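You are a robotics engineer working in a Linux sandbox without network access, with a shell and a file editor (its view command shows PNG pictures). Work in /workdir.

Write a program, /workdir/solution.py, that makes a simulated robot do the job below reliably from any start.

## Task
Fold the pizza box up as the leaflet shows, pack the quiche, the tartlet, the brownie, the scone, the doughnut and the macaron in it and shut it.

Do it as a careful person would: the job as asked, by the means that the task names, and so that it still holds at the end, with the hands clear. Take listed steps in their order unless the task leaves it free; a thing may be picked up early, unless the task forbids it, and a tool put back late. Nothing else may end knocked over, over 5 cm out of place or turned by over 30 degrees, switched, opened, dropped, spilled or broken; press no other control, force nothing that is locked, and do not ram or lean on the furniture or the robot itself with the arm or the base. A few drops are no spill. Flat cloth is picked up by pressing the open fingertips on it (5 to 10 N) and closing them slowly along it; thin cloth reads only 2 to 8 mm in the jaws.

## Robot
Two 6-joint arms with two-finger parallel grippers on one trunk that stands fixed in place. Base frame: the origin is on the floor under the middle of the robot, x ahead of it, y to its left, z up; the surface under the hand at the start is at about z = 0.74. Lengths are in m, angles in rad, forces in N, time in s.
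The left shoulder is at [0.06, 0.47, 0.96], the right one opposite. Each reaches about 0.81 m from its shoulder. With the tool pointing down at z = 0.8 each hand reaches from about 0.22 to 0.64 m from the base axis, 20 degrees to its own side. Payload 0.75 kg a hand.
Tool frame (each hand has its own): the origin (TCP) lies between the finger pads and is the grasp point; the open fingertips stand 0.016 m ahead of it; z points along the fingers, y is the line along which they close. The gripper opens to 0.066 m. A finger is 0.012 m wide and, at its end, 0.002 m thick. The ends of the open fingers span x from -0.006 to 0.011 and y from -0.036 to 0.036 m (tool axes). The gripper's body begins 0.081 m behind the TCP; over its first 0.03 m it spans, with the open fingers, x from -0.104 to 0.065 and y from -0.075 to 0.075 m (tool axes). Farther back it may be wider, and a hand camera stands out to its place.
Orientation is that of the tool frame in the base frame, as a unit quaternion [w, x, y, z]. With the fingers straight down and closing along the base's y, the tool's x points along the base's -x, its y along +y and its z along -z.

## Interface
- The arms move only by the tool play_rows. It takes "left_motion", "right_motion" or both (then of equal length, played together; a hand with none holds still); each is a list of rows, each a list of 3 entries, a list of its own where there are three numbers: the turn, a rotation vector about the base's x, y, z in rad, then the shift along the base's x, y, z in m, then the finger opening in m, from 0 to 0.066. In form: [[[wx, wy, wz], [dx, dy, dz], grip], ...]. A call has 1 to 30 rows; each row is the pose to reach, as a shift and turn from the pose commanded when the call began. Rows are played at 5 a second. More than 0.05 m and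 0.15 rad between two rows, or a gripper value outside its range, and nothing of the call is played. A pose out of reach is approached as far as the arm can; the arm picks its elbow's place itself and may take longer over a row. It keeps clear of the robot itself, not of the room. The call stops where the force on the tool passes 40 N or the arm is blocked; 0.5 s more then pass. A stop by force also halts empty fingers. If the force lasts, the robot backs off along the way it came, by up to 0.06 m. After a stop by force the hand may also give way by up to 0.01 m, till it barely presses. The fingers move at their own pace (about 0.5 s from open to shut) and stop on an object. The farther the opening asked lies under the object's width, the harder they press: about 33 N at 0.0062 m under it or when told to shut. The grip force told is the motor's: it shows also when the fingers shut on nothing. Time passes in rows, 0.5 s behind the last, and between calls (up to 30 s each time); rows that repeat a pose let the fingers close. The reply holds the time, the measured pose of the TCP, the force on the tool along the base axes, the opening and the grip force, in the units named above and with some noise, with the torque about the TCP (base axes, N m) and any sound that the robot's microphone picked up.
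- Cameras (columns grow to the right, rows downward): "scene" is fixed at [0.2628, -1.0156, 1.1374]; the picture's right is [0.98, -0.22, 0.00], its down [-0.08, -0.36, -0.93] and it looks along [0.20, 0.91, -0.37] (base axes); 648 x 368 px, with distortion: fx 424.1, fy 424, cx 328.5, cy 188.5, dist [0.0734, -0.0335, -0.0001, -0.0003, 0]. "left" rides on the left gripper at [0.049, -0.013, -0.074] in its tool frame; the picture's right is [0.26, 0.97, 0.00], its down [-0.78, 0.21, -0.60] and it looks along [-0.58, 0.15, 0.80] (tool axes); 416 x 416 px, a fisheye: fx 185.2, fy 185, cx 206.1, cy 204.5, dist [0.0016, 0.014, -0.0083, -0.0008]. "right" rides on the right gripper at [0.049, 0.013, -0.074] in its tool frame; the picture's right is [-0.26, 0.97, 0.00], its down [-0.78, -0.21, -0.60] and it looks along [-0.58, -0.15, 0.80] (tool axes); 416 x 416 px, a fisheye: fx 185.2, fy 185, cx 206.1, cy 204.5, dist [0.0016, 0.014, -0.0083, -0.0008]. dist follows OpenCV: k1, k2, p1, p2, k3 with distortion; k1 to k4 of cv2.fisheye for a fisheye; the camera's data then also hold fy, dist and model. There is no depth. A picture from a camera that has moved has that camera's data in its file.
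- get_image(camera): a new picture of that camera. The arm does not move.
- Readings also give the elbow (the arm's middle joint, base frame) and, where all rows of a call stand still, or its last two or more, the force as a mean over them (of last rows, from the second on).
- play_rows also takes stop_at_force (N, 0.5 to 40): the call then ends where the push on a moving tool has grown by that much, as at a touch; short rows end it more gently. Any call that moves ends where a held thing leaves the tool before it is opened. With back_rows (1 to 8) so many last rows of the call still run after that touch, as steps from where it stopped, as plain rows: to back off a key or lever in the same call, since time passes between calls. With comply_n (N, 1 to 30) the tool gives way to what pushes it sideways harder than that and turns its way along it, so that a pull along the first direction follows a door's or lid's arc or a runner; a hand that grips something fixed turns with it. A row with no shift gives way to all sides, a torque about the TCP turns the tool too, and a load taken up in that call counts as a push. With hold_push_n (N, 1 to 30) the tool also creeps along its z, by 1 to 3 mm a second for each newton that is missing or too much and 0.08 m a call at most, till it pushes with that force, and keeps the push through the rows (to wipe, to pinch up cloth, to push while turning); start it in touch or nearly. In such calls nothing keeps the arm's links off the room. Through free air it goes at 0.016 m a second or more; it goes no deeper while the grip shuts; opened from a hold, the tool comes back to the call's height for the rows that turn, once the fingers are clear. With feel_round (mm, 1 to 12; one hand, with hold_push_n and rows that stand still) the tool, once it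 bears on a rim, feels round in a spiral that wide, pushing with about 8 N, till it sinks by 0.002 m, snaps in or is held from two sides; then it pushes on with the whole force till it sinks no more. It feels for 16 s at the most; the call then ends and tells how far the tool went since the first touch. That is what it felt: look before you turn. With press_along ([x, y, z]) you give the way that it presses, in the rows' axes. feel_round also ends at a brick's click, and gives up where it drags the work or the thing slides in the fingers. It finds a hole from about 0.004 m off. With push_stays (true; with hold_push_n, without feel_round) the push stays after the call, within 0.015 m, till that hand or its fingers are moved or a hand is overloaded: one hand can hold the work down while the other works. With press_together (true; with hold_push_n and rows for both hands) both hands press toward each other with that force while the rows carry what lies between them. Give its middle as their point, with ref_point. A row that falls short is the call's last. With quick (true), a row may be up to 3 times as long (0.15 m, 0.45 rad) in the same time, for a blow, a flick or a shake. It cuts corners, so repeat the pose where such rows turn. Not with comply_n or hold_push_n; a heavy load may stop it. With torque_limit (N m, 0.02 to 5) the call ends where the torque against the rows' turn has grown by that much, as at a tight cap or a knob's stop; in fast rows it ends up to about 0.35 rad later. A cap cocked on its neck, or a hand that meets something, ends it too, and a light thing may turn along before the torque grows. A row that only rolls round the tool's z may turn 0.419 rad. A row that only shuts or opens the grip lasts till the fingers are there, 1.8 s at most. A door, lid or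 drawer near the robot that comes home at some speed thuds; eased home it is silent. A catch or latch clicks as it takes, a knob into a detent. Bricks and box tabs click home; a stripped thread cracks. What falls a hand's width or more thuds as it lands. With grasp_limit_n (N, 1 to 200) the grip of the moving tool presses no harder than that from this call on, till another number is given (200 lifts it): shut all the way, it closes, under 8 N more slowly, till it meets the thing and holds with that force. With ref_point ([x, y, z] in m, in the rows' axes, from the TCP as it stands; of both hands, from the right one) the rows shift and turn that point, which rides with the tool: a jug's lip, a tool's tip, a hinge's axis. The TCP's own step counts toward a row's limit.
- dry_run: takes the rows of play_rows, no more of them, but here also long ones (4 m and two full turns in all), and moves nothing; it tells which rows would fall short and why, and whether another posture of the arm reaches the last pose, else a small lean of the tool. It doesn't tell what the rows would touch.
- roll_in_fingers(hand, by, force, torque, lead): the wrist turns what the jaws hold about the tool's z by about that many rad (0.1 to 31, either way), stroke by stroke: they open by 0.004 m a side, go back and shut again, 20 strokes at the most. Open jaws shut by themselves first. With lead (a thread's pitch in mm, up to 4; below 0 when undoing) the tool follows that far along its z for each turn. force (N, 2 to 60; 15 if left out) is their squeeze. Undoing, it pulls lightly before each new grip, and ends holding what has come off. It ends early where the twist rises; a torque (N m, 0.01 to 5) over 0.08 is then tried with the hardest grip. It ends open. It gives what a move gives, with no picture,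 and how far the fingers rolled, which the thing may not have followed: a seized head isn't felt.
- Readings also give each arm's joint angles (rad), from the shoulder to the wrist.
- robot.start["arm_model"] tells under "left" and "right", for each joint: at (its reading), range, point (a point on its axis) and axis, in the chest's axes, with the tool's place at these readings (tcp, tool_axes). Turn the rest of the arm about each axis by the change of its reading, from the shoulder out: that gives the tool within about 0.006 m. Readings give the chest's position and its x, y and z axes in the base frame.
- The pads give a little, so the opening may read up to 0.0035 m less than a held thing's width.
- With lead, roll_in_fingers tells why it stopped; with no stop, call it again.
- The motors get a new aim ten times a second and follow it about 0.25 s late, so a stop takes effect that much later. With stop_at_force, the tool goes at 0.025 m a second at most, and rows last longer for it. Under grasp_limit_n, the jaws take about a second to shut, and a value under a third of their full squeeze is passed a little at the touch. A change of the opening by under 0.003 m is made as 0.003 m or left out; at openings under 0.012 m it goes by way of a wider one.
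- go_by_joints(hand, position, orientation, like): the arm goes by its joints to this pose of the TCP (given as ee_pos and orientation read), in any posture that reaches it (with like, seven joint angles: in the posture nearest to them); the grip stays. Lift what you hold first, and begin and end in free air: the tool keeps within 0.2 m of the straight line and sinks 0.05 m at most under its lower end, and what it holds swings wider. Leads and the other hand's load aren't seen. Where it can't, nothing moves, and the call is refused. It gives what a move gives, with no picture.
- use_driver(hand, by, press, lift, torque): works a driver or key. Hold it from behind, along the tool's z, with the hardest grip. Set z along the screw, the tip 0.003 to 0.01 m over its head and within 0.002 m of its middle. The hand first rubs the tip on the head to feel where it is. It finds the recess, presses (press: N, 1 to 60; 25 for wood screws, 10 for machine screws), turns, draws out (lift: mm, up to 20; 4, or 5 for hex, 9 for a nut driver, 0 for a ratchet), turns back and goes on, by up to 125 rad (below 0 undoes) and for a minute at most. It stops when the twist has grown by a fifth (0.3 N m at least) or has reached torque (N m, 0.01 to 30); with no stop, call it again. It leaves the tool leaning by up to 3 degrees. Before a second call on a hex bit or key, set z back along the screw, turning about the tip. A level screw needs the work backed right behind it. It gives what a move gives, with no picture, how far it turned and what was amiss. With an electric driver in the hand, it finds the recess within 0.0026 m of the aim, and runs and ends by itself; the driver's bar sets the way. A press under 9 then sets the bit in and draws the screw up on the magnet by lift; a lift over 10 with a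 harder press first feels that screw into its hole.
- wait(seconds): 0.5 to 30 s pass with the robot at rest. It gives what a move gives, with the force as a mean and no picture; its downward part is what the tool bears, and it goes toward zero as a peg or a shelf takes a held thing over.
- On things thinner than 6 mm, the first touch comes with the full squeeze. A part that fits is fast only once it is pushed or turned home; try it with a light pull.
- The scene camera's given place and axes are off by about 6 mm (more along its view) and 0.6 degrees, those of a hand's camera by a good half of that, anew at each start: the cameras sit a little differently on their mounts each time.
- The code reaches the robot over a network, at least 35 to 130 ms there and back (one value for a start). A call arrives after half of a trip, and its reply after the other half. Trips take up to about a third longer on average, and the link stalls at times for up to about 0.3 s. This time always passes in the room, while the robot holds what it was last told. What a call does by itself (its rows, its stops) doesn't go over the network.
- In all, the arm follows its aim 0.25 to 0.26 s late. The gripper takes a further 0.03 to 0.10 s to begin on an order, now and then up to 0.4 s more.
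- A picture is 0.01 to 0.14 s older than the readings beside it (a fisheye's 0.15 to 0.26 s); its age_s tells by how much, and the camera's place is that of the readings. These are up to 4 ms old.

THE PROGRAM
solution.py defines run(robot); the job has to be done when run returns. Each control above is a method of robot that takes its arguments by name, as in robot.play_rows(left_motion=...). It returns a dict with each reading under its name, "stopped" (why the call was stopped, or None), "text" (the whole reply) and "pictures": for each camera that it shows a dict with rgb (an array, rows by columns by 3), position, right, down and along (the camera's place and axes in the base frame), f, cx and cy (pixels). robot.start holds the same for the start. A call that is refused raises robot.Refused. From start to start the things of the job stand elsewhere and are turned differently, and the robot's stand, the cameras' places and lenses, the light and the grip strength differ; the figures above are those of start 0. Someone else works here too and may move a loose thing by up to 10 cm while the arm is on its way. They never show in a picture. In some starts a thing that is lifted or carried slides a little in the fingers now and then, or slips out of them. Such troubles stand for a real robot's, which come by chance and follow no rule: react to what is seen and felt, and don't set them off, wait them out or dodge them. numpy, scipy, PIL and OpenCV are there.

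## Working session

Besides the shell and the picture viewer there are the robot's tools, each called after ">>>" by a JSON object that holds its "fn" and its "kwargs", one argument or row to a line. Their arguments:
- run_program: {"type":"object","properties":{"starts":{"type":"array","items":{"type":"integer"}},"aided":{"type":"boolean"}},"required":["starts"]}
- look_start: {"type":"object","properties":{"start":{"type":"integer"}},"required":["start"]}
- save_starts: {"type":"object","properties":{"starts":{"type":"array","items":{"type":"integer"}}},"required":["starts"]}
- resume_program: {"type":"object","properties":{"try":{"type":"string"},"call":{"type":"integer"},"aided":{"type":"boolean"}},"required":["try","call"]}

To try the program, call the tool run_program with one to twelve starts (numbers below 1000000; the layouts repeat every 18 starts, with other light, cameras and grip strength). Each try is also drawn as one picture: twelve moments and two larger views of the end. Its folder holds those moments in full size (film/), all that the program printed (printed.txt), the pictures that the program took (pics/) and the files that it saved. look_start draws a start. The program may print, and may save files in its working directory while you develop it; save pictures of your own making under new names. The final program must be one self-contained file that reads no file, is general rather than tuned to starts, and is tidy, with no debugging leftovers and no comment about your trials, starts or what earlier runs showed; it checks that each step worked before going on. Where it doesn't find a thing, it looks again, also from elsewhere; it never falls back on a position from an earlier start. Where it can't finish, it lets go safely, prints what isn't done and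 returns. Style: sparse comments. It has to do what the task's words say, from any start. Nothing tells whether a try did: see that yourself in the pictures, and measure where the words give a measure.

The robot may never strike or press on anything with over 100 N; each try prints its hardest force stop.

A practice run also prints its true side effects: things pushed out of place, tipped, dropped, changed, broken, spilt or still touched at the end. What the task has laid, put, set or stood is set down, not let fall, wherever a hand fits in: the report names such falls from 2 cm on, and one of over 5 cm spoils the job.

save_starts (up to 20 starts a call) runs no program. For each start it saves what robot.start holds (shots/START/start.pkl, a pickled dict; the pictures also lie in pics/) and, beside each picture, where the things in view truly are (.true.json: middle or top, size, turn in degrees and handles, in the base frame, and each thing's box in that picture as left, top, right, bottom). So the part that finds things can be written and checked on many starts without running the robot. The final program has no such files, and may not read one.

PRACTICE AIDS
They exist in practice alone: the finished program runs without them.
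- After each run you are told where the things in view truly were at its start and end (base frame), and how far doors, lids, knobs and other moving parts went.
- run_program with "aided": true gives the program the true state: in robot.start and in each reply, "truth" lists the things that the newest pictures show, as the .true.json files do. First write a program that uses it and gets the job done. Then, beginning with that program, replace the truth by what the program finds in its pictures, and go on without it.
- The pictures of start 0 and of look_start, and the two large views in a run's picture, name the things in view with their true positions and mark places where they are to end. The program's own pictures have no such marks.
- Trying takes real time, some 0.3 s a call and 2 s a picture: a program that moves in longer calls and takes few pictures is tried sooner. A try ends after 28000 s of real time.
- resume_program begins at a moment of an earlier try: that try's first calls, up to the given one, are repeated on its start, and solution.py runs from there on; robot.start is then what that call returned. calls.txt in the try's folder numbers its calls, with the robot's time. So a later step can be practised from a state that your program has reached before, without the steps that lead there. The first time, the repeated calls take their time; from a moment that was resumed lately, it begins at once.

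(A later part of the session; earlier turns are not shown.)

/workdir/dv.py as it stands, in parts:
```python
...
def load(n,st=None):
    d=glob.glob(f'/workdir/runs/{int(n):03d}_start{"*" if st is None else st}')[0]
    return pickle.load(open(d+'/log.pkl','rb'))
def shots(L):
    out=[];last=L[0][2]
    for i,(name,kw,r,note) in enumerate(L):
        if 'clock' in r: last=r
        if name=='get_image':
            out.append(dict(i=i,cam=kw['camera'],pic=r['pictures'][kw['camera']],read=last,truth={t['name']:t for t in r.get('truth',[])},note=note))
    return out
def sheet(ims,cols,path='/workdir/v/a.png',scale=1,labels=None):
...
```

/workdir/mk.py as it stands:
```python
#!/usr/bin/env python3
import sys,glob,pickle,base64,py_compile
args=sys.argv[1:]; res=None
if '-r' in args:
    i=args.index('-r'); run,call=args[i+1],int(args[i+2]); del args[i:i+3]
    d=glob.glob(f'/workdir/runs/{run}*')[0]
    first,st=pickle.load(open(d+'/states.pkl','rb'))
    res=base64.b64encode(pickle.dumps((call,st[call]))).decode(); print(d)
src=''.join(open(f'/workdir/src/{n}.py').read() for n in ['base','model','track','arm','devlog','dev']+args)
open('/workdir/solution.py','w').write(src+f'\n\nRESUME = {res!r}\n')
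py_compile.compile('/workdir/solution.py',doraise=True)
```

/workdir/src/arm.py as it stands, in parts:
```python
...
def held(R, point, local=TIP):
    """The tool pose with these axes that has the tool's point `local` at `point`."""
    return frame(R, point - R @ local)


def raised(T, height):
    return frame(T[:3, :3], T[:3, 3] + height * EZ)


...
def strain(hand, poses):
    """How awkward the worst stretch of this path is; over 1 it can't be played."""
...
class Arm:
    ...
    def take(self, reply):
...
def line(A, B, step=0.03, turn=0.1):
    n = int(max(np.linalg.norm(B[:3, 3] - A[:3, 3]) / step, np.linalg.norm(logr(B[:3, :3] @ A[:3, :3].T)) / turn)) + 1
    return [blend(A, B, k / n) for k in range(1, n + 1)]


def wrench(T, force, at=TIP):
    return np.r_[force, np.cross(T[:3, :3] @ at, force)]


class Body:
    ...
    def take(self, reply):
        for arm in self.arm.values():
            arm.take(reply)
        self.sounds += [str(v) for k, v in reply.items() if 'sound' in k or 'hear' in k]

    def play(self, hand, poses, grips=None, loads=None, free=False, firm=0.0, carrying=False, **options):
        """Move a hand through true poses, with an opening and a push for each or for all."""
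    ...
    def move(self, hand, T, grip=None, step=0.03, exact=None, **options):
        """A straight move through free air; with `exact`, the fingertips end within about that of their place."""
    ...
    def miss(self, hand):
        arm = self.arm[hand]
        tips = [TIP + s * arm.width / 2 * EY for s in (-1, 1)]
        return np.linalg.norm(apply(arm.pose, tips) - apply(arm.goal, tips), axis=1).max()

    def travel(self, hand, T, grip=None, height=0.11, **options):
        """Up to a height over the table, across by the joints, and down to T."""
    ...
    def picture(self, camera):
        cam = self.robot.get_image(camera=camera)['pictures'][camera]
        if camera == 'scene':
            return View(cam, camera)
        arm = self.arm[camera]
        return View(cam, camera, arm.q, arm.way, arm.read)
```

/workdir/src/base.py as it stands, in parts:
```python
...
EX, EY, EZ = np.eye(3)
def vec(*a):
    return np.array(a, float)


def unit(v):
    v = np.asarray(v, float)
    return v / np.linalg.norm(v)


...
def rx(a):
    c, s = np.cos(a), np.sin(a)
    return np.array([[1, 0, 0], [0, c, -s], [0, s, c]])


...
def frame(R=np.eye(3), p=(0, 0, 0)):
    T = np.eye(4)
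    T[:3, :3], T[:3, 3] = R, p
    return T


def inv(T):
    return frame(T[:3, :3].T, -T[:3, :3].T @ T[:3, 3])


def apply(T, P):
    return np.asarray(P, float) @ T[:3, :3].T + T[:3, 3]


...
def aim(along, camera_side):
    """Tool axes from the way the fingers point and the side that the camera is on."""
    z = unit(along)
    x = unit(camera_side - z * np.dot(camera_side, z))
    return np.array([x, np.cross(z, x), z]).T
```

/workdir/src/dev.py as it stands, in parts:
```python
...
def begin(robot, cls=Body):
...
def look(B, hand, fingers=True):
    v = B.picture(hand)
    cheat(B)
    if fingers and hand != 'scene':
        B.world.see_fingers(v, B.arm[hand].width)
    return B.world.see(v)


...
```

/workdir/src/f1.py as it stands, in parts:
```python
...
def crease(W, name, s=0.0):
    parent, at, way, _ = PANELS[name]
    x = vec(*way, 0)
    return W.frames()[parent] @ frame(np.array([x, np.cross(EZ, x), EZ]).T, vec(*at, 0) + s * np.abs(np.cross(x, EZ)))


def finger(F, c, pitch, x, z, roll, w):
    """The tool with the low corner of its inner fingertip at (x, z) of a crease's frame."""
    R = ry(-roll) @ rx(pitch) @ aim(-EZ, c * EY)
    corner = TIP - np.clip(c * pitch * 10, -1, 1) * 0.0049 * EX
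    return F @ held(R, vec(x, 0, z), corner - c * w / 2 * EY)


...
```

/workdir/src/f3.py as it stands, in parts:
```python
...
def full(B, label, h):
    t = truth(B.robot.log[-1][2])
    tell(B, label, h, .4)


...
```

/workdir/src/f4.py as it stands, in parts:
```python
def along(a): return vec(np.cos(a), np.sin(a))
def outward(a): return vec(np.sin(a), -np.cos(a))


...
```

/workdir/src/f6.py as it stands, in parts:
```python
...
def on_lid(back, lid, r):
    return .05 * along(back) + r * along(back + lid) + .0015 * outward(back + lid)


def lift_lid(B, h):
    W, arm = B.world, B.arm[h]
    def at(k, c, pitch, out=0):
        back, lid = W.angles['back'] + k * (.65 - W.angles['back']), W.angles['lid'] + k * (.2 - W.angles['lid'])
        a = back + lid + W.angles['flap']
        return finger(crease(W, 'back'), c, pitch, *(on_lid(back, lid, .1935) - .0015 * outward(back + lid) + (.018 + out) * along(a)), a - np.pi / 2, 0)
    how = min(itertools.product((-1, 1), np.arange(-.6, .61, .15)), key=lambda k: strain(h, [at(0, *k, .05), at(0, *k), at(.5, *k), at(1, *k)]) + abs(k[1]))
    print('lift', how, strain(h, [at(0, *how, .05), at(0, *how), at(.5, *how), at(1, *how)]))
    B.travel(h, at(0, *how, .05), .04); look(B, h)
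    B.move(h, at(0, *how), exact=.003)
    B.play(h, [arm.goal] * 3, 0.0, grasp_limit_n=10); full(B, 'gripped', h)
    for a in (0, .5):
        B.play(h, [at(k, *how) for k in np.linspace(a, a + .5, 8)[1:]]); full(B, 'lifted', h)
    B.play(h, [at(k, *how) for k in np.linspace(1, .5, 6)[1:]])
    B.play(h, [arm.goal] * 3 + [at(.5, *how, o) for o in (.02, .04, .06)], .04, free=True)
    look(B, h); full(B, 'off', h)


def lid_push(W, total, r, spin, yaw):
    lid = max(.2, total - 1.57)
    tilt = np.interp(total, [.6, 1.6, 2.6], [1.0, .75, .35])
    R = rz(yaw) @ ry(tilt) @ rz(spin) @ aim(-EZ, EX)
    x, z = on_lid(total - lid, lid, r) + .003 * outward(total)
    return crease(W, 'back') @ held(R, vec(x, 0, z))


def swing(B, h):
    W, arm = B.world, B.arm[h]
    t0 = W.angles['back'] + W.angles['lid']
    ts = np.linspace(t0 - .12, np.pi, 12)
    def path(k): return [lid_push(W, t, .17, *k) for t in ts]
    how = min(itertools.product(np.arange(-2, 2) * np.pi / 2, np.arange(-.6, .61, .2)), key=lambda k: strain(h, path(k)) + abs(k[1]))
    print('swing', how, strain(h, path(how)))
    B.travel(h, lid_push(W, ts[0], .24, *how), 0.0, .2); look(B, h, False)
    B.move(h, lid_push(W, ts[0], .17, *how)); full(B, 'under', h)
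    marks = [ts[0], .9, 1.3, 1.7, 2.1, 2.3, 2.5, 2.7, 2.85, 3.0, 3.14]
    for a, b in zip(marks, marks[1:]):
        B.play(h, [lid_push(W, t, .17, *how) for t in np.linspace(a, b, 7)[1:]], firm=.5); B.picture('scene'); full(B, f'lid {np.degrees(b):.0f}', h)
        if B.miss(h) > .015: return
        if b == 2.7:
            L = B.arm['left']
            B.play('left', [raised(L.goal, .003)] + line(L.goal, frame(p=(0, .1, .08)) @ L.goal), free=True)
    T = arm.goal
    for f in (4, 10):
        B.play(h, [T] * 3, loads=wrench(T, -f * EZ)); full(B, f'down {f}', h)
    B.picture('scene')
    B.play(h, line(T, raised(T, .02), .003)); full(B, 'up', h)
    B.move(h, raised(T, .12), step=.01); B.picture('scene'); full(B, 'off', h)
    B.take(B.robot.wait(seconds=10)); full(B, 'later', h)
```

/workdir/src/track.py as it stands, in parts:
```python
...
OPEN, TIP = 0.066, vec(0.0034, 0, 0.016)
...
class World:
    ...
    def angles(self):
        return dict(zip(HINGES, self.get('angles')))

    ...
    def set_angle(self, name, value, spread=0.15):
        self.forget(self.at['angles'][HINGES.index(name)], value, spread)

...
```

```bash
cd /workdir; head -14 runs/043*/printed.txt | cut -c1-200; cat > t7.py <<'E'
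import sys
from dv import *
L=load(sys.argv[1]); first=pickle.load(open(glob.glob(f'runs/{int(sys.argv[1]):03d}*/states.pkl')[0],'rb'))[0]
S=[s for s in shots(L) if len(sys.argv)<3 or str(s['i']+first) in sys.argv[2:]]
print([(s['i']+first,s['cam']) for s in shots(L)])
if len(sys.argv)>2: sheet([s['pic']['rgb'] for s in S],min(3,len(S)),labels=[s['i']+first for s in S])
E
python3 t7.py 43
```

```text
530 gripped: s+=89 fe+=90 be+=89 be-=89 front=90 top=81 inner=98 box(404,-91,742,-10,t0) r(-3,-2,-5) w2 g23 F(1,1,-1)
531 moved: box(421,-127,744,0,t1) r(-1,-0,-1) w2 g23 F(-4,-2,-0)
533 off 185/232:
fold wing+ right -1 -0.6 -0.01 0.76
539 touch a=0.028 2.5: w+=40 w-=95 flap=95 r(3,2,3) w66 g0 F(-2,-0,11)
541 bend 70 r0.29 (w52) a24: be+=92 w+=70 box(421,-127,741,0,t0) r(1,1,-1) w44 g0 F(5,-0,13)
542 bend 102 r0.54 (w38) a27: s+=90 w+=80 r(2,-0,1) w37 g2 F(6,1,12)
544 bend 133 r0.68 (w22) a27: be+=97 w+=99 box(420,-121,742,-5,t0) r(1,0,0) w20 g1 F(5,1,11)
stopped: stopped in row 5 (right hand): the force on the tool passed its limit at 47 N (the readings are from after the stop); the commanded pose is now the measured one
545 bend 161 r0.87 (w11) a29: be+=95 w+=116 box(417,-120,746,-4,t2) r(0,0,0) w13 g12 F(0,1,10)
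548 off 92/96: be+=90 w+=60 box(416,-120,741,-5,t0)
fold wing+ right -1 -0.45 0.02 0.55
555 touch a=0.038 -0.2: r(-1,0,-0) w66 g0 F(-4,-1,7)
557 bend 88 r0.17 (w47) a37: w+=83 r(1,-0,0) w46 g0 F(7,2,13)
[(528, 'right'), (533, 'right'), (537, 'right'), (548, 'right'), (551, 'right'), (563, 'right'), (565, 'right'), (576, 'right'), (579, 'left'), (586, 'right'), (593, 'right'), (597, 'right'), (600, 'scene'), (602, 'scene'), (604, 'scene'), (606, 'scene'), (608, 'scene'), (610, 'scene'), (612, 'scene'), (615, 'scene'), (617, 'scene'), (619, 'scene'), (622, 'scene'), (625, 'scene')]
```

View /workdir/runs/043_start15/film.png

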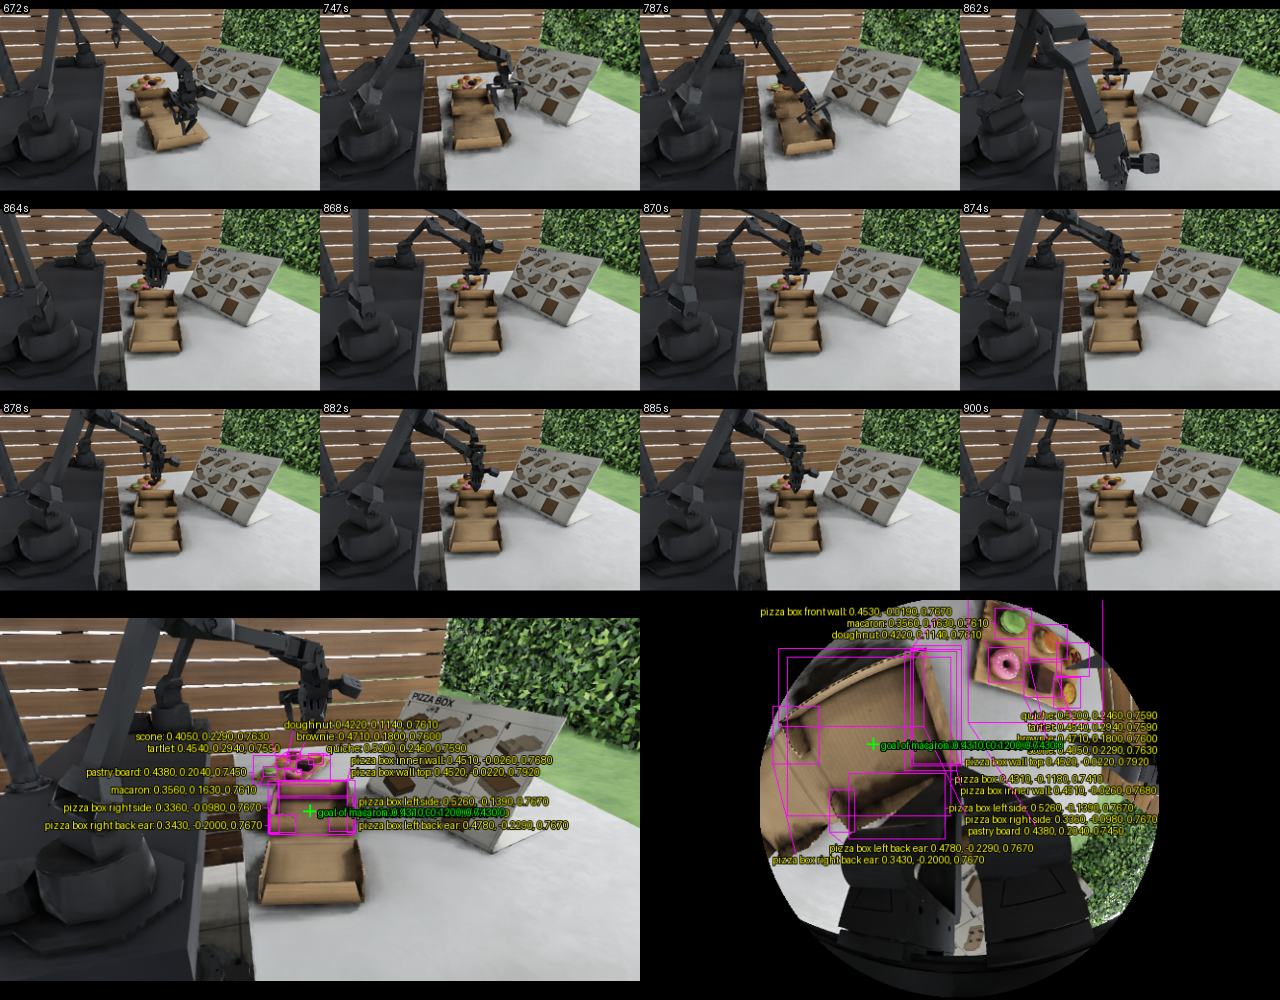

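```bash
cd /workdir; python3 - <<'E'
s=open('src/f6.py').read()
s=s.replace("B.play(h, [arm.goal] * 3, 0.0, grasp_limit_n=10)","B.play(h, [arm.goal] * 8, 0.0, grasp_limit_n=12)")
s=s.replace("    ts = np.linspace(t0 - .12, np.pi, 12)\n","    print('lid rests', t0)\n    if t0 < .3: return\n    ts = np.linspace(t0 - .08, np.pi, 12)\n")
s=s.replace("np.interp(total, [.6, 1.6, 2.6], [1.0, .75, .35])","np.interp(total, [.3, .7, 1.6, 2.6], [.9, 1.0, .75, .35])")
s=s.replace("    look(B, h); full(B, 'off', h)\n\n\ndef lid_push","    W.set_angle('back', .35); W.set_angle('lid', .1); look(B, h); full(B, 'off', h); look(B, 'scene'); full(B, 'off', h)\n\n\ndef lid_push")
s=s.replace("(.65 - W.angles['back'])","(.8 - W.angles['back'])")
open('src/f6.py','w').write(s)
E
cat > src/e27.py <<'E'


def job(robot):
    B = begin(robot); W = B.world
    lift_lid(B, 'right')
    swing(B, 'right')
E
./mk.py f1 f2 f3 f4 f5 f6 e27 -r 043 582
```

```text
/workdir/runs/043_start15
```

>>> {"fn": "resume_program", "kwargs": {
  "try": "043_start15",
  "call": 582,
  "aided": true
}}

```text
start 15: the program ran to its end; ended at 855 s after 12 calls; force stops 1, the hardest at 47 N; side effects: tartbox front is still touched; tartbox roll is still touched; picture: runs/044_start15/film.png
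truly, at the start (base frame, m): pizza box middle [0.385, -0.156, 0.741], turned -178.0 degrees; quiche middle [0.52, 0.246, 0.759], turned 143.0 degrees; pizza box inside top [0.385, -0.158, 0.743], turned -178.0 degrees; tartlet middle [0.454, 0.294, 0.759], turned 143.0 degrees; brownie middle [0.471, 0.18, 0.76], turned 143.0 degrees; scone middle [0.405, 0.229, 0.763], turned 143.0 degrees; doughnut middle [0.422, 0.114, 0.761], turned 143.0 degrees; macaron middle [0.356, 0.163, 0.761], turned 143.0 degrees; pastry board middle [0.438, 0.204, 0.745], turned 143.0 degrees; pizza box right front ear middle [0.26, -0.033, 0.741], turned to -0.0 degrees (shut 90.0, open 0.0); pizza box right side middle [0.263, -0.16, 0.741], turned to 0.0 degrees (shut 90.0, open 0.0); pizza box front wall middle [0.381, -0.03, 0.741], turned to -0.0 degrees (shut 90.0, open 0.0); pizza box inner wall middle [0.379, 0.027, 0.741], turned to 0.0 degrees (shut 90.0, open 0.0); pizza box wall top middle [0.38, -0.001, 0.741], turned to -0.0 degrees (shut 90.0, open 0.0); pizza box right back ear middle [0.267, -0.286, 0.741], turned to 0.0 degrees (shut 90.0, open 0.0); pizza box left front ear middle [0.503, -0.026, 0.741], turned to -0.0 degrees (shut 90.0, open 0.0)
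truly, at the end (base frame, m): pizza box middle [0.431, -0.119, 0.741], turned 168.0 degrees; quiche middle [0.52, 0.246, 0.759], turned 143.0 degrees; pizza box inside top [0.431, -0.12, 0.743], turned 168.0 degrees; tartlet middle [0.454, 0.294, 0.759], turned 143.0 degrees; brownie middle [0.471, 0.18, 0.76], turned 143.0 degrees; scone middle [0.405, 0.229, 0.763], turned 143.0 degrees; doughnut middle [0.422, 0.114, 0.761], turned 143.0 degrees; macaron middle [0.356, 0.163, 0.761], turned 143.0 degrees; pizza box wall top middle [0.452, -0.022, 0.792], turned to 80.8 degrees (shut 90.0, open 0.0); pizza box front wall middle [0.453, -0.019, 0.767], turned to 89.5 degrees (shut 90.0, open 0.0); pizza box inner wall middle [0.451, -0.026, 0.768], turned to 98.2 degrees (shut 90.0, open 0.0); pizza box left side middle [0.526, -0.139, 0.767], turned to 88.8 degrees (shut 90.0, open 0.0); pizza box right side middle [0.337, -0.098, 0.767], turned to 88.8 degrees (shut 90.0, open 0.0); pizza box lid flap middle [0.359, -0.452, 0.776], turned to 95.4 degrees (shut 90.0, open 0.0); pizza box lid middle [0.379, -0.361, 0.751], turned to -2.0 degrees (shut 90.0, open 0.0); pizza box right lid wing middle [0.29, -0.344, 0.77], turned to 94.7 degrees (shut 90.0, open 0.0)
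truly, parts that move: pizza box right front ear turns from 90 (shut) to 0 (open) degrees: -0 at the start, -0 to 90.8 on the way, 89.6 at the end; pizza box right side turns from 90 (shut) to 0 (open) degrees: 0 at the start, 0 to 88.8 on the way, 88.8 at the end; pizza box front wall turns from 90 (shut) to 0 (open) degrees: -0 at the start, -0 to 90.4 on the way, 89.5 at the end; pizza box inner wall turns from 90 (shut) to 0 (open) degrees: 0 at the start, 0 to 98.3 on the way, 98.2 at the end; pizza box wall top turns from 90 (shut) to 0 (open) degrees: -0 at the start, -0 to 80.8 on the way, 80.8 at the end; pizza box right back ear turns from 90 (shut) to 0 (open) degrees: 0 at the start, 0 to 88.7 on the way, 88.6 at the end; pizza box left front ear turns from 90 (shut) to 0 (open) degrees: -0 at the start, -0 to -0 on the way, -0 at the end; pizza box left lid wing turns from 90 (shut) to 0 (open) degrees: 40.4 at the start, 40.3 to 163.4 on the way, 87.8 at the end
lift (1, np.float64(0.15000000000000013)) 0.48149985555302144
588 gripped: fe-=90 w+=88 w-=95 front=90 top=81 inner=98 flap=93 box(431,-118,742,-12,t0) r(-1,0,1) w2 g23 F(-0,1,-1)
589 lifted: fe-=91 front=90 lid=11 flap=97 box(431,-118,747,-12,t3) r(1,-3,0) w2 g12 F(-1,-3,-0)
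590 lifted: fe-=90 front=90 lid=15 r(1,-3,0) w2 g12 F(-3,-3,1)
593 off: s+=89 s-=89 lid=-2 flap=95 box(431,-119,741,-12,t0) r(1,-1,1) w40 g0 F(0,-0,-1)
594 off: r(0,-2,-0) w40 g0 F(0,-0,-1)
lid rests 0.05170481285412401
```

```bash
cd /workdir; python3 - <<'E'
s=open('src/f6.py').read()
s=s.replace("(.8 - W.angles['back'])","(1.05 - W.angles['back'])").replace("(.2 - W.angles['lid'])","(.25 - W.angles['lid'])")
s=s.replace("W.set_angle('back', .35); W.set_angle('lid', .1)","W.set_angle('back', .2); W.set_angle('lid', 0, .03)")
s=s.replace("np.linspace(1, .5, 6)[1:]","np.linspace(1, .2, 10)[1:]").replace("at(.5, *how, o)","at(.2, *how, o)")
i=s.index('def lid_push')
s=s[:i]+'''def lid_push(W, total, r, c, pitch):
    lid = max(min(.2, total - .25), 0, total - 1.57)
    tilt = np.interp(total, [.1, .4, 1.6, 2.2, 3], [.95, .85, .15, .15, 0])
    tip = on_lid(total - lid, lid, r)
    tip[1] = max(tip[1], .004)
    return finger(crease(W, 'back'), c, pitch, *(tip - OPEN * along(-tilt)), -tilt, OPEN)


def swing(B, h):
    W, arm = B.world, B.arm[h]
    t0 = W.angles['back'] + W.angles['lid']
    print('lid rests', t0)
    if t0 < .06: return
    ts = np.linspace(t0 - .09, np.pi, 12)
    def path(k): return [lid_push(W, t, .175, *k) for t in ts]
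    how = min(itertools.product((-1, 1), np.arange(-.6, .61, .15)), key=lambda k: strain(h, path(k)) + 2 * abs(k[1]))
    print('swing', how, strain(h, path(how)))
    B.travel(h, raised(lid_push(W, ts[0], .26, *how), .03), OPEN, .15); look(B, h)
    B.move(h, lid_push(W, ts[0], .22, *how), exact=.003)
    B.move(h, lid_push(W, ts[0], .175, *how)); full(B, 'under', h)
    marks = [ts[0], .5, .9, 1.3, 1.7, 2.1, 2.3, 2.5, 2.7, 2.85, 3.0, 3.14]
    for a, b in zip(marks, marks[1:]):
        if not B.play(h, [lid_push(W, t, .175, *how) for t in np.linspace(a, b, 7)[1:]], firm=.5): return
        B.picture(h); full(B, f'lid {np.degrees(b):.0f}', h)
        if B.miss(h) > .015: return
        if b == 2.1:
            L = B.arm['left']
            B.play('left', [raised(L.goal, .003)] + line(L.goal, frame(p=(-.05, .15, .08)) @ L.goal), free=True)
    T = arm.goal
    for f in (4, 10):
        B.play(h, [T] * 3, loads=wrench(T, -f * EZ)); full(B, f'down {f}', h)
    B.picture('scene')
    B.play(h, line(T, raised(T, .02), .003)); full(B, 'up', h)
    B.move(h, raised(T, .12), step=.01); B.picture(h); full(B, 'off', h)
    B.take(B.robot.wait(seconds=10)); full(B, 'later', h)
'''
open('src/f6.py','w').write(s)
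E
./mk.py f1 f2 f3 f4 f5 f6 e27 -r 043 582
```

```text
/workdir/runs/043_start15
```

>>> {"fn": "resume_program", "kwargs": {
  "try": "043_start15",
  "call": 582,
  "aided": true
}}

```text
start 15: the program ran to its end; ended at 905 s after 48 calls; force stops 0; side effects: tartbox lid is still touched; picture: runs/045_start15/film.png
truly, at the start (base frame, m): pizza box middle [0.385, -0.156, 0.741], turned -178.0 degrees; quiche middle [0.52, 0.246, 0.759], turned 143.0 degrees; pizza box inside top [0.385, -0.158, 0.743], turned -178.0 degrees; tartlet middle [0.454, 0.294, 0.759], turned 143.0 degrees; brownie middle [0.471, 0.18, 0.76], turned 143.0 degrees; scone middle [0.405, 0.229, 0.763], turned 143.0 degrees; doughnut middle [0.422, 0.114, 0.761], turned 143.0 degrees; macaron middle [0.356, 0.163, 0.761], turned 143.0 degrees; pastry board middle [0.438, 0.204, 0.745], turned 143.0 degrees; pizza box right front ear middle [0.26, -0.033, 0.741], turned to -0.0 degrees (shut 90.0, open 0.0); pizza box right side middle [0.263, -0.16, 0.741], turned to 0.0 degrees (shut 90.0, open 0.0); pizza box front wall middle [0.381, -0.03, 0.741], turned to -0.0 degrees (shut 90.0, open 0.0); pizza box inner wall middle [0.379, 0.027, 0.741], turned to 0.0 degrees (shut 90.0, open 0.0); pizza box wall top middle [0.38, -0.001, 0.741], turned to -0.0 degrees (shut 90.0, open 0.0); pizza box right back ear middle [0.267, -0.286, 0.741], turned to 0.0 degrees (shut 90.0, open 0.0); pizza box left front ear middle [0.503, -0.026, 0.741], turned to -0.0 degrees (shut 90.0, open 0.0)
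truly, at the end (base frame, m): pizza box middle [0.437, -0.089, 0.741], turned 168.0 degrees; quiche middle [0.52, 0.246, 0.759], turned 143.0 degrees; pizza box inside top [0.436, -0.091, 0.743], turned 168.0 degrees; tartlet middle [0.454, 0.294, 0.759], turned 143.0 degrees; brownie middle [0.471, 0.18, 0.76], turned 143.0 degrees; scone middle [0.405, 0.229, 0.763], turned 143.0 degrees; doughnut middle [0.422, 0.114, 0.761], turned 143.0 degrees; macaron middle [0.356, 0.163, 0.761], turned 143.0 degrees; pizza box lid flap middle [0.446, -0.045, 0.903], turned to 95.1 degrees (shut 90.0, open 0.0); pizza box lid middle [0.428, -0.127, 0.855], turned to 58.7 degrees (shut 90.0, open 0.0); pizza box wall top middle [0.458, 0.007, 0.792], turned to 80.9 degrees (shut 90.0, open 0.0); pizza box right lid wing middle [0.343, -0.092, 0.843], turned to 94.7 degrees (shut 90.0, open 0.0); pizza box left lid wing middle [0.522, -0.132, 0.843], turned to 87.9 degrees (shut 90.0, open 0.0); pastry board middle [0.438, 0.204, 0.745], turned 143.0 degrees; pizza box inner wall middle [0.457, 0.003, 0.768], turned to 98.2 degrees (shut 90.0, open 0.0); pizza box front wall middle [0.459, 0.01, 0.767], turned to 89.5 degrees (shut 90.0, open 0.0)
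truly, parts that move: pizza box right front ear turns from 90 (shut) to 0 (open) degrees: -0 at the start, -0 to 89.6 on the way, 89.6 at the end; pizza box right side turns from 90 (shut) to 0 (open) degrees: 0 at the start, 0 to 89.4 on the way, 89.4 at the end; pizza box front wall turns from 90 (shut) to 0 (open) degrees: -0 at the start, -0 to 90.4 on the way, 89.5 at the end; pizza box inner wall turns from 90 (shut) to 0 (open) degrees: 0 at the start, 0 to 98.2 on the way, 98.2 at the end; pizza box wall top turns from 90 (shut) to 0 (open) degrees: -0 at the start, -0 to 80.9 on the way, 80.9 at the end; pizza box right back ear turns from 90 (shut) to 0 (open) degrees: 0 at the start, 0 to 0 on the way, 0 at the end; pizza box left front ear turns from 90 (shut) to 0 (open) degrees: -0 at the start, -0 to -0 on the way, -0 at the end; pizza box left lid wing turns from 90 (shut) to 0 (open) degrees: 87.8 at the start, 87.8 to 87.9 on the way, 87.9 at the end
lift (-1, np.float64(0.4500000000000003)) 1.0180298678371118
588 gripped: s+=89 w+=88 w-=95 front=90 top=81 inner=98 flap=95 box(431,-118,742,-12,t0) r(0,1,3) w2 g12 F(2,-0,-1)
589 lifted: front=90 lid=14 flap=97 box(432,-119,747,-12,t3) r(3,-4,2) w2 g12 F(-1,-4,-0)
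590 lifted: front=90 lid=14 flap=96 box(432,-119,744,-12,t1) r(1,-1,2) w2 g13 F(-2,-3,1)
593 off: lid=-1 flap=96 box(431,-120,741,-12,t0) r(1,-2,2) w40 g0 F(0,-0,-2)
594 off: s-=89 r(1,-3,3) w40 g0 F(0,-0,-2)
lid rests 0.22475544547897602
swing (-1, np.float64(1.1102230246251565e-16)) 1.2253804214756248
600 under: fe-=90 flap=107 r(-1,0,-1) w66 g0 F(1,0,2)
602 lid 29: lid=1 flap=96 r(2,-0,2) w66 g0 F(-1,-0,-1)
604 lid 52: lid=6 r(1,-0,3) w66 g0 F(1,-1,-2)
606 lid 74: lid=10 r(0,0,-1) w66 g0 F(-3,-1,-0)
608 lid 97: r(1,-1,-0) w66 g0 F(-2,-2,-0)
610 lid 120: lid=28 r(1,-1,2) w66 g0 F(-3,-4,-1)
613 lid 132: lid=33 box(436,-94,741,-12,t0) r(1,-0,2) w66 g0 F(-3,-4,1)
615 lid 143: lid=45 box(437,-91,741,-12,t0) r(-0,0,1) w66 g0 F(-3,-4,-0)
617 lid 155: lid=58 r(-0,0,2) w66 g0 F(-4,-4,0)
619 lid 163: lid=69 r(-1,0,0) w66 g0 F(-4,-5,1)
621 lid 172: lid=80 r(-0,0,-0) w66 g0 F(-2,-3,1)
623 lid 180: s+=89 s-=89 lid=92 r(-1,-2,-4) w66 g0 F(2,1,7)
624 down 4: lid=90 flap=95 r(-0,0,-3) w66 g0 F(2,3,-1)
625 down 10: lid=92 r(-2,-3,-8) w66 g0 F(-0,-0,4)
627 up: lid=83 r(1,1,3) w66 g0 F(-2,-3,-0)
629 off: lid=59 r(-8,-14,-2) w66 g0 F(2,1,-1)
630 later: r(-9,-14,-0) w66 g0 F(1,1,-1)
```

```bash
cd /workdir; cat > src/e28.py <<'E'


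def job(robot):
    B = begin(robot); W = B.world; h = 'right'; arm = B.arm[h]
    T = arm.goal
    for wait in (10, 30, 120):
        B.play(h, [T] * 3, loads=wrench(T, -4 * EZ))
        for _ in range(max(1, wait // 30)): B.take(B.robot.wait(seconds=min(30, wait)))
        full(B, f'held {wait}', h)
        ts = np.linspace(3.14, 2.5, 14)
        P = [lid_push(W, t, .175, -1, 0) for t in ts]
        D = T @ inv(P[0])
        B.play(h, [D @ p for p in P]); B.picture(h); full(B, 'up', h)
        B.take(B.robot.wait(seconds=10)); full(B, 'later', h)
        B.play(h, [D @ p for p in P[::-1]])
    B.move(h, raised(T, .15))
E
./mk.py f1 f2 f3 f4 f5 f6 e28 -r 045 625
```

```text
/workdir/runs/045_start15
```

>>> {"fn": "resume_program", "kwargs": {
  "try": "045_start15",
  "call": 625,
  "aided": true
}}

```text
start 15: the program ran to its end; ended at 1112 s after 22 calls; force stops 0; side effects: none; picture: runs/046_start15/film.png
truly, at the start (base frame, m): pizza box middle [0.385, -0.156, 0.741], turned -178.0 degrees; quiche middle [0.52, 0.246, 0.759], turned 143.0 degrees; pizza box inside top [0.385, -0.158, 0.743], turned -178.0 degrees; tartlet middle [0.454, 0.294, 0.759], turned 143.0 degrees; brownie middle [0.471, 0.18, 0.76], turned 143.0 degrees; scone middle [0.405, 0.229, 0.763], turned 143.0 degrees; doughnut middle [0.422, 0.114, 0.761], turned 143.0 degrees; macaron middle [0.356, 0.163, 0.761], turned 143.0 degrees; pastry board middle [0.438, 0.204, 0.745], turned 143.0 degrees; pizza box right front ear middle [0.26, -0.033, 0.741], turned to -0.0 degrees (shut 90.0, open 0.0); pizza box right side middle [0.263, -0.16, 0.741], turned to 0.0 degrees (shut 90.0, open 0.0); pizza box front wall middle [0.381, -0.03, 0.741],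 turned to -0.0 degrees (shut 90.0, open 0.0); pizza box inner wall middle [0.379, 0.027, 0.741], turned to 0.0 degrees (shut 90.0, open 0.0); pizza box wall top middle [0.38, -0.001, 0.741], turned to -0.0 degrees (shut 90.0, open 0.0); pizza box right back ear middle [0.267, -0.286, 0.741], turned to 0.0 degrees (shut 90.0, open 0.0); pizza box left front ear middle [0.503, -0.026, 0.741], turned to -0.0 degrees (shut 90.0, open 0.0)
truly, at the end (base frame, m): pizza box middle [0.433, -0.099, 0.741], turned 168.0 degrees; quiche middle [0.52, 0.246, 0.759], turned 143.0 degrees; pizza box inside top [0.433, -0.1, 0.743], turned 168.0 degrees; tartlet middle [0.454, 0.294, 0.759], turned 143.0 degrees; brownie middle [0.471, 0.18, 0.76], turned 143.0 degrees; scone middle [0.405, 0.229, 0.763], turned 143.0 degrees; doughnut middle [0.422, 0.114, 0.761], turned 143.0 degrees; macaron middle [0.356, 0.163, 0.761], turned 143.0 degrees; pizza box lid flap middle [0.446, -0.036, 0.877], turned to 95.2 degrees (shut 90.0, open 0.0); pizza box lid middle [0.427, -0.124, 0.844], turned to 64.1 degrees (shut 90.0, open 0.0); pastry board middle [0.438, 0.204, 0.745], turned 143.0 degrees; pizza box wall top middle [0.453, -0.002, 0.792], turned to 81.0 degrees (shut 90.0, open 0.0); pizza box right lid wing middle [0.342, -0.092, 0.829], turned to 94.4 degrees (shut 90.0, open 0.0); pizza box left lid wing middle [0.521, -0.13, 0.829], turned to 87.9 degrees (shut 90.0, open 0.0); pizza box inner wall middle [0.453, -0.006, 0.768], turned to 98.1 degrees (shut 90.0, open 0.0); pizza box front wall middle [0.454, 0.001, 0.767], turned to 89.5 degrees (shut 90.0, open 0.0)
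truly, parts that move: pizza box right front ear turns from 90 (shut) to 0 (open) degrees: -0 at the start, -0 to -0 on the way, -0 at the end; pizza box right side turns from 90 (shut) to 0 (open) degrees: 0 at the start, 0 to 88.8 on the way, 88.8 at the end; pizza box front wall turns from 90 (shut) to 0 (open) degrees: -0 at the start, -0 to 90.4 on the way, 89.5 at the end; pizza box inner wall turns from 90 (shut) to 0 (open) degrees: 0 at the start, 0 to 98.2 on the way, 98.1 at the end; pizza box wall top turns from 90 (shut) to 0 (open) degrees: -0 at the start, -0 to 81 on the way, 81 at the end; pizza box right back ear turns from 90 (shut) to 0 (open) degrees: 0 at the start, 0 to 0 on the way, 0 at the end; pizza box left front ear turns from 90 (shut) to 0 (open) degrees: -0 at the start, -0 to -0 on the way, -0 at the end; pizza box left lid wing turns from 90 (shut) to 0 (open) degrees: 87.8 at the start, 87.8 to 87.9 on the way, 87.9 at the end
627 held 10: s+=89 w+=88 w-=95 front=90 top=81 inner=98 lid=92 flap=95 box(437,-92,741,-12,t0) r(-2,-3,-8) w66 g0 F(0,0,0)
629 up: lid=62 r(-0,2,0) w66 g0 F(4,4,0)
630 later: r(-0,1,1) w66 g0 F(3,4,0)
633 held 30: lid=92 r(-1,0,0) w66 g0 F(-0,-0,-0)
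635 up: lid=64 r(-1,3,-1) w66 g0 F(4,5,0)
636 later: r(-0,1,1) w66 g0 F(3,4,-0)
642 held 120: lid=91 box(435,-96,741,-12,t0) r(1,0,3) w66 g0 F(-0,0,0)
644 up: lid=65 r(-0,2,-1) w66 g0 F(5,4,0)
645 later: r(-0,1,1) w66 g0 F(3,4,0)
```

```bash
cd /workdir; python3 - <<'E'
s=open('src/f6.py').read()
i=s.index("    marks = [ts[0], .5")
s=s[:i].replace("t0 - .09","t0 - .07")+'''    marks = [ts[0], .9, 1.7, 2.1, 2.5, 2.85]
    for a, b in zip(marks, marks[1:]):
        if not B.play(h, [lid_push(W, t, .175, *how) for t in np.linspace(a, b, 10)[1:]], firm=.5): return
        B.picture(h); full(B, f'lid {np.degrees(b):.0f}', h)
        if B.miss(h) > .015: return
        if b == 2.1:
            L = B.arm['left']
            B.play('left', [raised(L.goal, .003)] + line(L.goal, frame(p=(-.05, .15, .08)) @ L.goal), free=True)
    B.take(B.robot.wait(seconds=8))
    T = lid_push(W, 2.2, .175, *how)
    B.play(h, [lid_push(W, t, .175, *how) for t in np.linspace(2.85, 2.2, 8)[1:]] + line(T, frame(p=(0, -.08, .03)) @ T))
    W.set_angle('back', 1.35); W.set_angle('lid', .95); look(B, h); full(B, 'off', h)


def back_up(B, h, lean=.4):
    W = B.world
    def at(c, out, up=0):
        R = rx(lean) @ aim(-EZ, c * EY)
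        return W.box @ held(R, vec(0, -.103 - .042 * np.cos(W.angles['back']) - out, .042 + up), TIP + c * .0049 * EX)
    c = min((-1, 1), key=lambda c: strain(h, [at(c, .03, .05), at(c, 0)]))
    B.travel(h, at(c, .04, .05), OPEN, .2); look(B, h); print(np.degrees([W.angles['back'], W.angles['lid'], W.angles['flap']]))
    B.move(h, at(c, .015), exact=.003)
    B.move(h, at(c, -.003), step=.004); full(B, 'stop', h)


def tuck(B, h, stop):
    W, arm = B.world, B.arm[h]
    def at(rho, rise, tilt, c, pitch):
        tip = .05 * along(W.angles['back']) + rho * along(np.pi - rise)
        return finger(crease(W, 'back'), c, pitch, *tip, -tilt + 2 * tilt, OPEN)
    def start():
        s, d = .195 + .021 * np.cos(W.angles['flap']), .021 * np.sin(W.angles['flap'])
        return np.hypot(s, d), np.pi - W.angles['back'] - W.angles['lid'] - np.arctan2(d, s)
    def path(k):
        rho, rise = start()
        return [at(rho + .03, rise, .5, *k), at(.187, rise, .5, *k), at(.187, .02, .65, *k), at(.215, .02, 0, *k)]
    how = min(itertools.product((-1, 1), np.arange(-.6, .61, .15)), key=lambda k: strain(h, path(k)) + abs(k[1]))
    print('tuck', how, strain(h, path(how)))
    B.travel(h, raised(path(how)[0], .03), OPEN, .2); look(B, h); print(np.degrees([W.angles['back'], W.angles['lid'], W.angles['flap']]))
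    rho, rise = start()
    B.move(h, at(rho + .008, rise, .5, *how), exact=.002); full(B, 'before', h)
    def go(label, states, force):
        P = [at(*k, *how) for k in states]
        way = [unit(apply(crease(W, 'back'), vec(0, 0, .05)) - T[:3, 3]) for T in P]
        B.play(h, P, OPEN, [wrench(T, f * d, TIP - how[0] * OPEN / 2 * EY) for T, f, d in zip(P, np.broadcast_to(force, len(P)), way)], firm=.5)
        B.picture(h); full(B, label, [h, stop])
    go('in', np.linspace((rho + .004, rise, .5), (.187, rise - .03, .5), 7), np.linspace(0, 7, 7))
    go('down', np.linspace((.187, rise - .03, .5), (.187, .16, .6), 8)[1:], 7)
    go('down', np.linspace((.187, .16, .6), (.187, .02, .65), 5)[1:], 7)
    go('roll', np.linspace((.187, .02, .65), (.21, .03, .1), 8)[1:], np.linspace(6, 0, 7))
    T = at(.218, 0, .03, *how)
    B.play(h, line(arm.goal, T, .004) + [T] * 2, OPEN, wrench(T, -8 * EZ, TIP + how[0] * OPEN / 2 * EY)); full(B, 'press', h)
    B.play(h, line(T, raised(T, .1), .01), free=True); B.picture(h); full(B, 'off', h)
    B.move(stop, frame(p=(0, -.05, .08)) @ B.arm[stop].goal)
    B.picture('scene')
    B.take(B.robot.wait(seconds=30)); full(B, 'later', h)
'''
open('src/f6.py','w').write(s)
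E
cat > src/e29.py <<'E'


def job(robot):
    B = begin(robot); W = B.world; h = 'right'; arm = B.arm[h]
    def at(t, up=0):
        x, z = .033 * along(t) - .004 * outward(t)
        return finger(crease(W, 'flap'), -1, 0, x, z + up, 0, 0)
    c = min((-1, 1), key=lambda c: strain(h, [finger(crease(W, 'flap'), c, 0, 0, .03, 0, 0)]))
    at = lambda t, up=0: finger(crease(W, 'flap'), c, 0, *(.033 * along(t) - .004 * outward(t) + (0, up)), 0, 0)
    B.travel(h, at(2.2, .06), 0.0); look(B, h, False)
    B.move(h, at(2.2))
    for end in (.9, .6, .3):
        B.play(h, [at(t) for t in np.linspace(2.0, end, 12)]); full(B, 'unbend', h)
        B.play(h, [at(t) for t in np.linspace(end, 2.0, 12)]); look(B, h, False); full(B, 'rest', h)
        if W.angles['flap'] < 1.4: break
    B.move(h, at(2.0, .06))
    lift_lid(B, 'right')
    swing(B, 'right')
    back_up(B, 'right')
    tuck(B, 'left', 'right')
E
./mk.py f1 f2 f3 f4 f5 f6 e29 -r 043 582
```

```text
/workdir/runs/043_start15
```

>>> {"fn": "resume_program", "kwargs": {
  "try": "043_start15",
  "call": 582,
  "aided": true
}}

```text
start 15: the program ran to its end; ended at 963 s after 67 calls; force stops 0; side effects: tartbox lid is still touched; tartbox flap is still touched; picture: runs/047_start15/film.png
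truly, at the start (base frame, m): pizza box middle [0.385, -0.156, 0.741], turned -178.0 degrees; quiche middle [0.52, 0.246, 0.759], turned 143.0 degrees; pizza box inside top [0.385, -0.158, 0.743], turned -178.0 degrees; tartlet middle [0.454, 0.294, 0.759], turned 143.0 degrees; brownie middle [0.471, 0.18, 0.76], turned 143.0 degrees; scone middle [0.405, 0.229, 0.763], turned 143.0 degrees; doughnut middle [0.422, 0.114, 0.761], turned 143.0 degrees; macaron middle [0.356, 0.163, 0.761], turned 143.0 degrees; pastry board middle [0.438, 0.204, 0.745], turned 143.0 degrees; pizza box right front ear middle [0.26, -0.033, 0.741], turned to -0.0 degrees (shut 90.0, open 0.0); pizza box right side middle [0.263, -0.16, 0.741], turned to 0.0 degrees (shut 90.0, open 0.0); pizza box front wall middle [0.381, -0.03, 0.741], turned to -0.0 degrees (shut 90.0, open 0.0); pizza box inner wall middle [0.379, 0.027, 0.741], turned to 0.0 degrees (shut 90.0, open 0.0); pizza box wall top middle [0.38, -0.001, 0.741], turned to -0.0 degrees (shut 90.0, open 0.0); pizza box right back ear middle [0.267, -0.286, 0.741], turned to 0.0 degrees (shut 90.0, open 0.0); pizza box left front ear middle [0.503, -0.026, 0.741], turned to -0.0 degrees (shut 90.0, open 0.0)
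truly, at the end (base frame, m): pizza box middle [0.324, -0.103, 0.766], turned -129.0 degrees; quiche middle [0.516, 0.25, 0.759], turned 139.0 degrees; pizza box inside top [0.325, -0.105, 0.767], turned -129.0 degrees; tartlet middle [0.454, 0.303, 0.759], turned 139.0 degrees; brownie middle [0.463, 0.188, 0.76], turned 139.0 degrees; scone middle [0.401, 0.241, 0.763], turned 139.0 degrees; doughnut middle [0.409, 0.126, 0.761], turned 139.0 degrees; macaron middle [0.347, 0.179, 0.761], turned 139.0 degrees; pizza box lid flap middle [0.457, -0.271, 0.969], turned to 109.3 degrees (shut 90.0, open 0.0); pizza box lid middle [0.453, -0.242, 0.882], turned to 39.3 degrees (shut 90.0, open 0.0); pizza box right lid wing middle [0.383, -0.303, 0.873], turned to 93.1 degrees (shut 90.0, open 0.0); pizza box wall top middle [0.238, -0.046, 0.804], turned to 81.3 degrees (shut 90.0, open 0.0); pizza box left side middle [0.378, -0.032, 0.812], turned to 88.7 degrees (shut 90.0, open 0.0); pizza box inner wall middle [0.246, -0.045, 0.781], turned to 97.8 degrees (shut 90.0, open 0.0); pizza box front wall middle [0.241, -0.041, 0.779], turned to 89.5 degrees (shut 90.0, open 0.0); pizza box left lid wing middle [0.495, -0.164, 0.915], turned to 87.7 degrees (shut 90.0, open 0.0)
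truly, parts that move: pizza box right front ear turns from 90 (shut) to 0 (open) degrees: -0 at the start, -0 to 89.6 on the way, 89.6 at the end; pizza box right side turns from 90 (shut) to 0 (open) degrees: 0 at the start, 0 to 88.9 on the way, 88.9 at the end; pizza box front wall turns from 90 (shut) to 0 (open) degrees: -0 at the start, -0 to 90.4 on the way, 89.5 at the end; pizza box inner wall turns from 90 (shut) to 0 (open) degrees: 0 at the start, 0 to 98.2 on the way, 97.8 at the end; pizza box wall top turns from 90 (shut) to 0 (open) degrees: -0 at the start, -0 to 81.3 on the way, 81.3 at the end; pizza box right back ear turns from 90 (shut) to 0 (open) degrees: 0 at the start, 0 to 89.6 on the way, 89.6 at the end; pizza box left front ear turns from 90 (shut) to 0 (open) degrees: -0 at the start, -0 to 90.8 on the way, 89.6 at the end; pizza box left lid wing turns from 90 (shut) to 0 (open) degrees: 87.8 at the start, 87.7 to 87.8 on the way, 87.7 at the end
588 unbend: s+=89 w+=88 w-=95 front=90 top=81 inner=98 flap=54 box(431,-118,742,-12,t0) r(-0,2,-0) w0 g18 F(0,1,2)
590 rest: flap=76 r(1,-0,-0) w0 g18 F(-2,-1,1)
lift (-1, np.float64(0.15000000000000013)) 1.0520411541385222
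597 gripped: fe+=90 r(3,1,2) w2 g12 F(-0,-0,-1)
598 lifted: fe+=91 front=90 lid=14 flap=79 box(431,-118,748,-13,t3) r(2,-3,1) w2 g12 F(-1,-3,0)
599 lifted: fe+=90 front=90 box(431,-118,744,-13,t2) r(3,-4,2) w2 g12 F(-2,-4,0)
602 off: s-=89 lid=-2 flap=77 box(430,-118,741,-13,t0) r(1,-2,3) w40 g0 F(-0,0,-1)
603 off: r(2,-3,3) w40 g0 F(-0,0,-1)
lid rests 0.19234392402067152
swing (-1, np.float64(1.1102230246251565e-16)) 1.2544773056514347
609 under: fe-=90 r(-1,1,0) w66 g0 F(-0,-1,1)
611 lid 52: lid=6 r(2,-0,4) w66 g0 F(0,-0,-2)
613 lid 97: lid=11 box(430,-118,744,-13,t1) r(0,-0,-0) w66 g0 F(-3,-3,-0)
615 lid 120: lid=28 r(0,-1,2) w66 g0 F(-4,-4,-0)
618 lid 143: lid=45 box(437,-89,741,-13,t0) r(1,0,2) w66 g0 F(-4,-4,0)
620 lid 163: lid=69 r(-0,0,2) w66 g0 F(-3,-5,-1)
623 off: lid=41 box(443,-77,741,-13,t0) r(1,-2,0) w66 g0 F(4,3,-0)
[  0.0413  68.7667 163.2286]
stopped: stopped in row 6 (right hand): the arm was blocked (hand on something outside); the commanded pose is now the measured one
stopped: stopped in row 10 (right hand): the arm was blocked (hand on something outside); the commanded pose is now the measured one
628 stop: be+=90 be-=90 w-=93 back=1 lid=59 flap=172 box(315,-52,745,39,t2) r(0,0,0) w66 g0 F(2,-0,2)
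tuck (-1, np.float64(1.1102230246251565e-16)) 3.8501460732259667
[  0.2295  60.3215 172.0281]
635 before: top=81 lid=59 l(26,147,-32) w66 g0 F(0,-0,-0)
637 in: l(22,148,-26) w66 g0 F(-0,-2,0) r(-0,-1,0) w66 g0 F(2,-0,2)
639 down: l(3,-19,8) w66 g0 F(0,0,1) r(-0,-1,1) w66 g0 F(2,0,2)
641 down: l(2,-13,6) w66 g0 F(2,-1,2) r(-0,-1,1) w66 g0 F(3,0,2)
643 roll: lid=57 l(-1,3,-5) w66 g0 F(-1,4,2) r(-0,-1,1) w66 g0 F(2,-0,1)
644 press: inner=98 lid=57 l(-0,-2,-1) w65 g0 F(0,-1,7)
646 off: lid=56 l(0,-1,-2) w66 g0 F(0,1,-2)
649 later: lid=39 flap=109 box(324,-103,766,51,t15) l(-0,-4,7) w66 g0 F(0,-1,-1)
```

```bash
cd /workdir; python3 t7.py 47 620 623 626 | tail -1
```

```text
[(586, 'right'), (590, 'right'), (595, 'right'), (602, 'right'), (603, 'scene'), (607, 'right'), (611, 'right'), (613, 'right'), (615, 'right'), (618, 'right'), (620, 'right'), (623, 'right'), (626, 'right'), (632, 'left'), (637, 'left'), (639, 'left'), (641, 'left'), (643, 'left'), (646, 'left'), (648, 'scene')]
```

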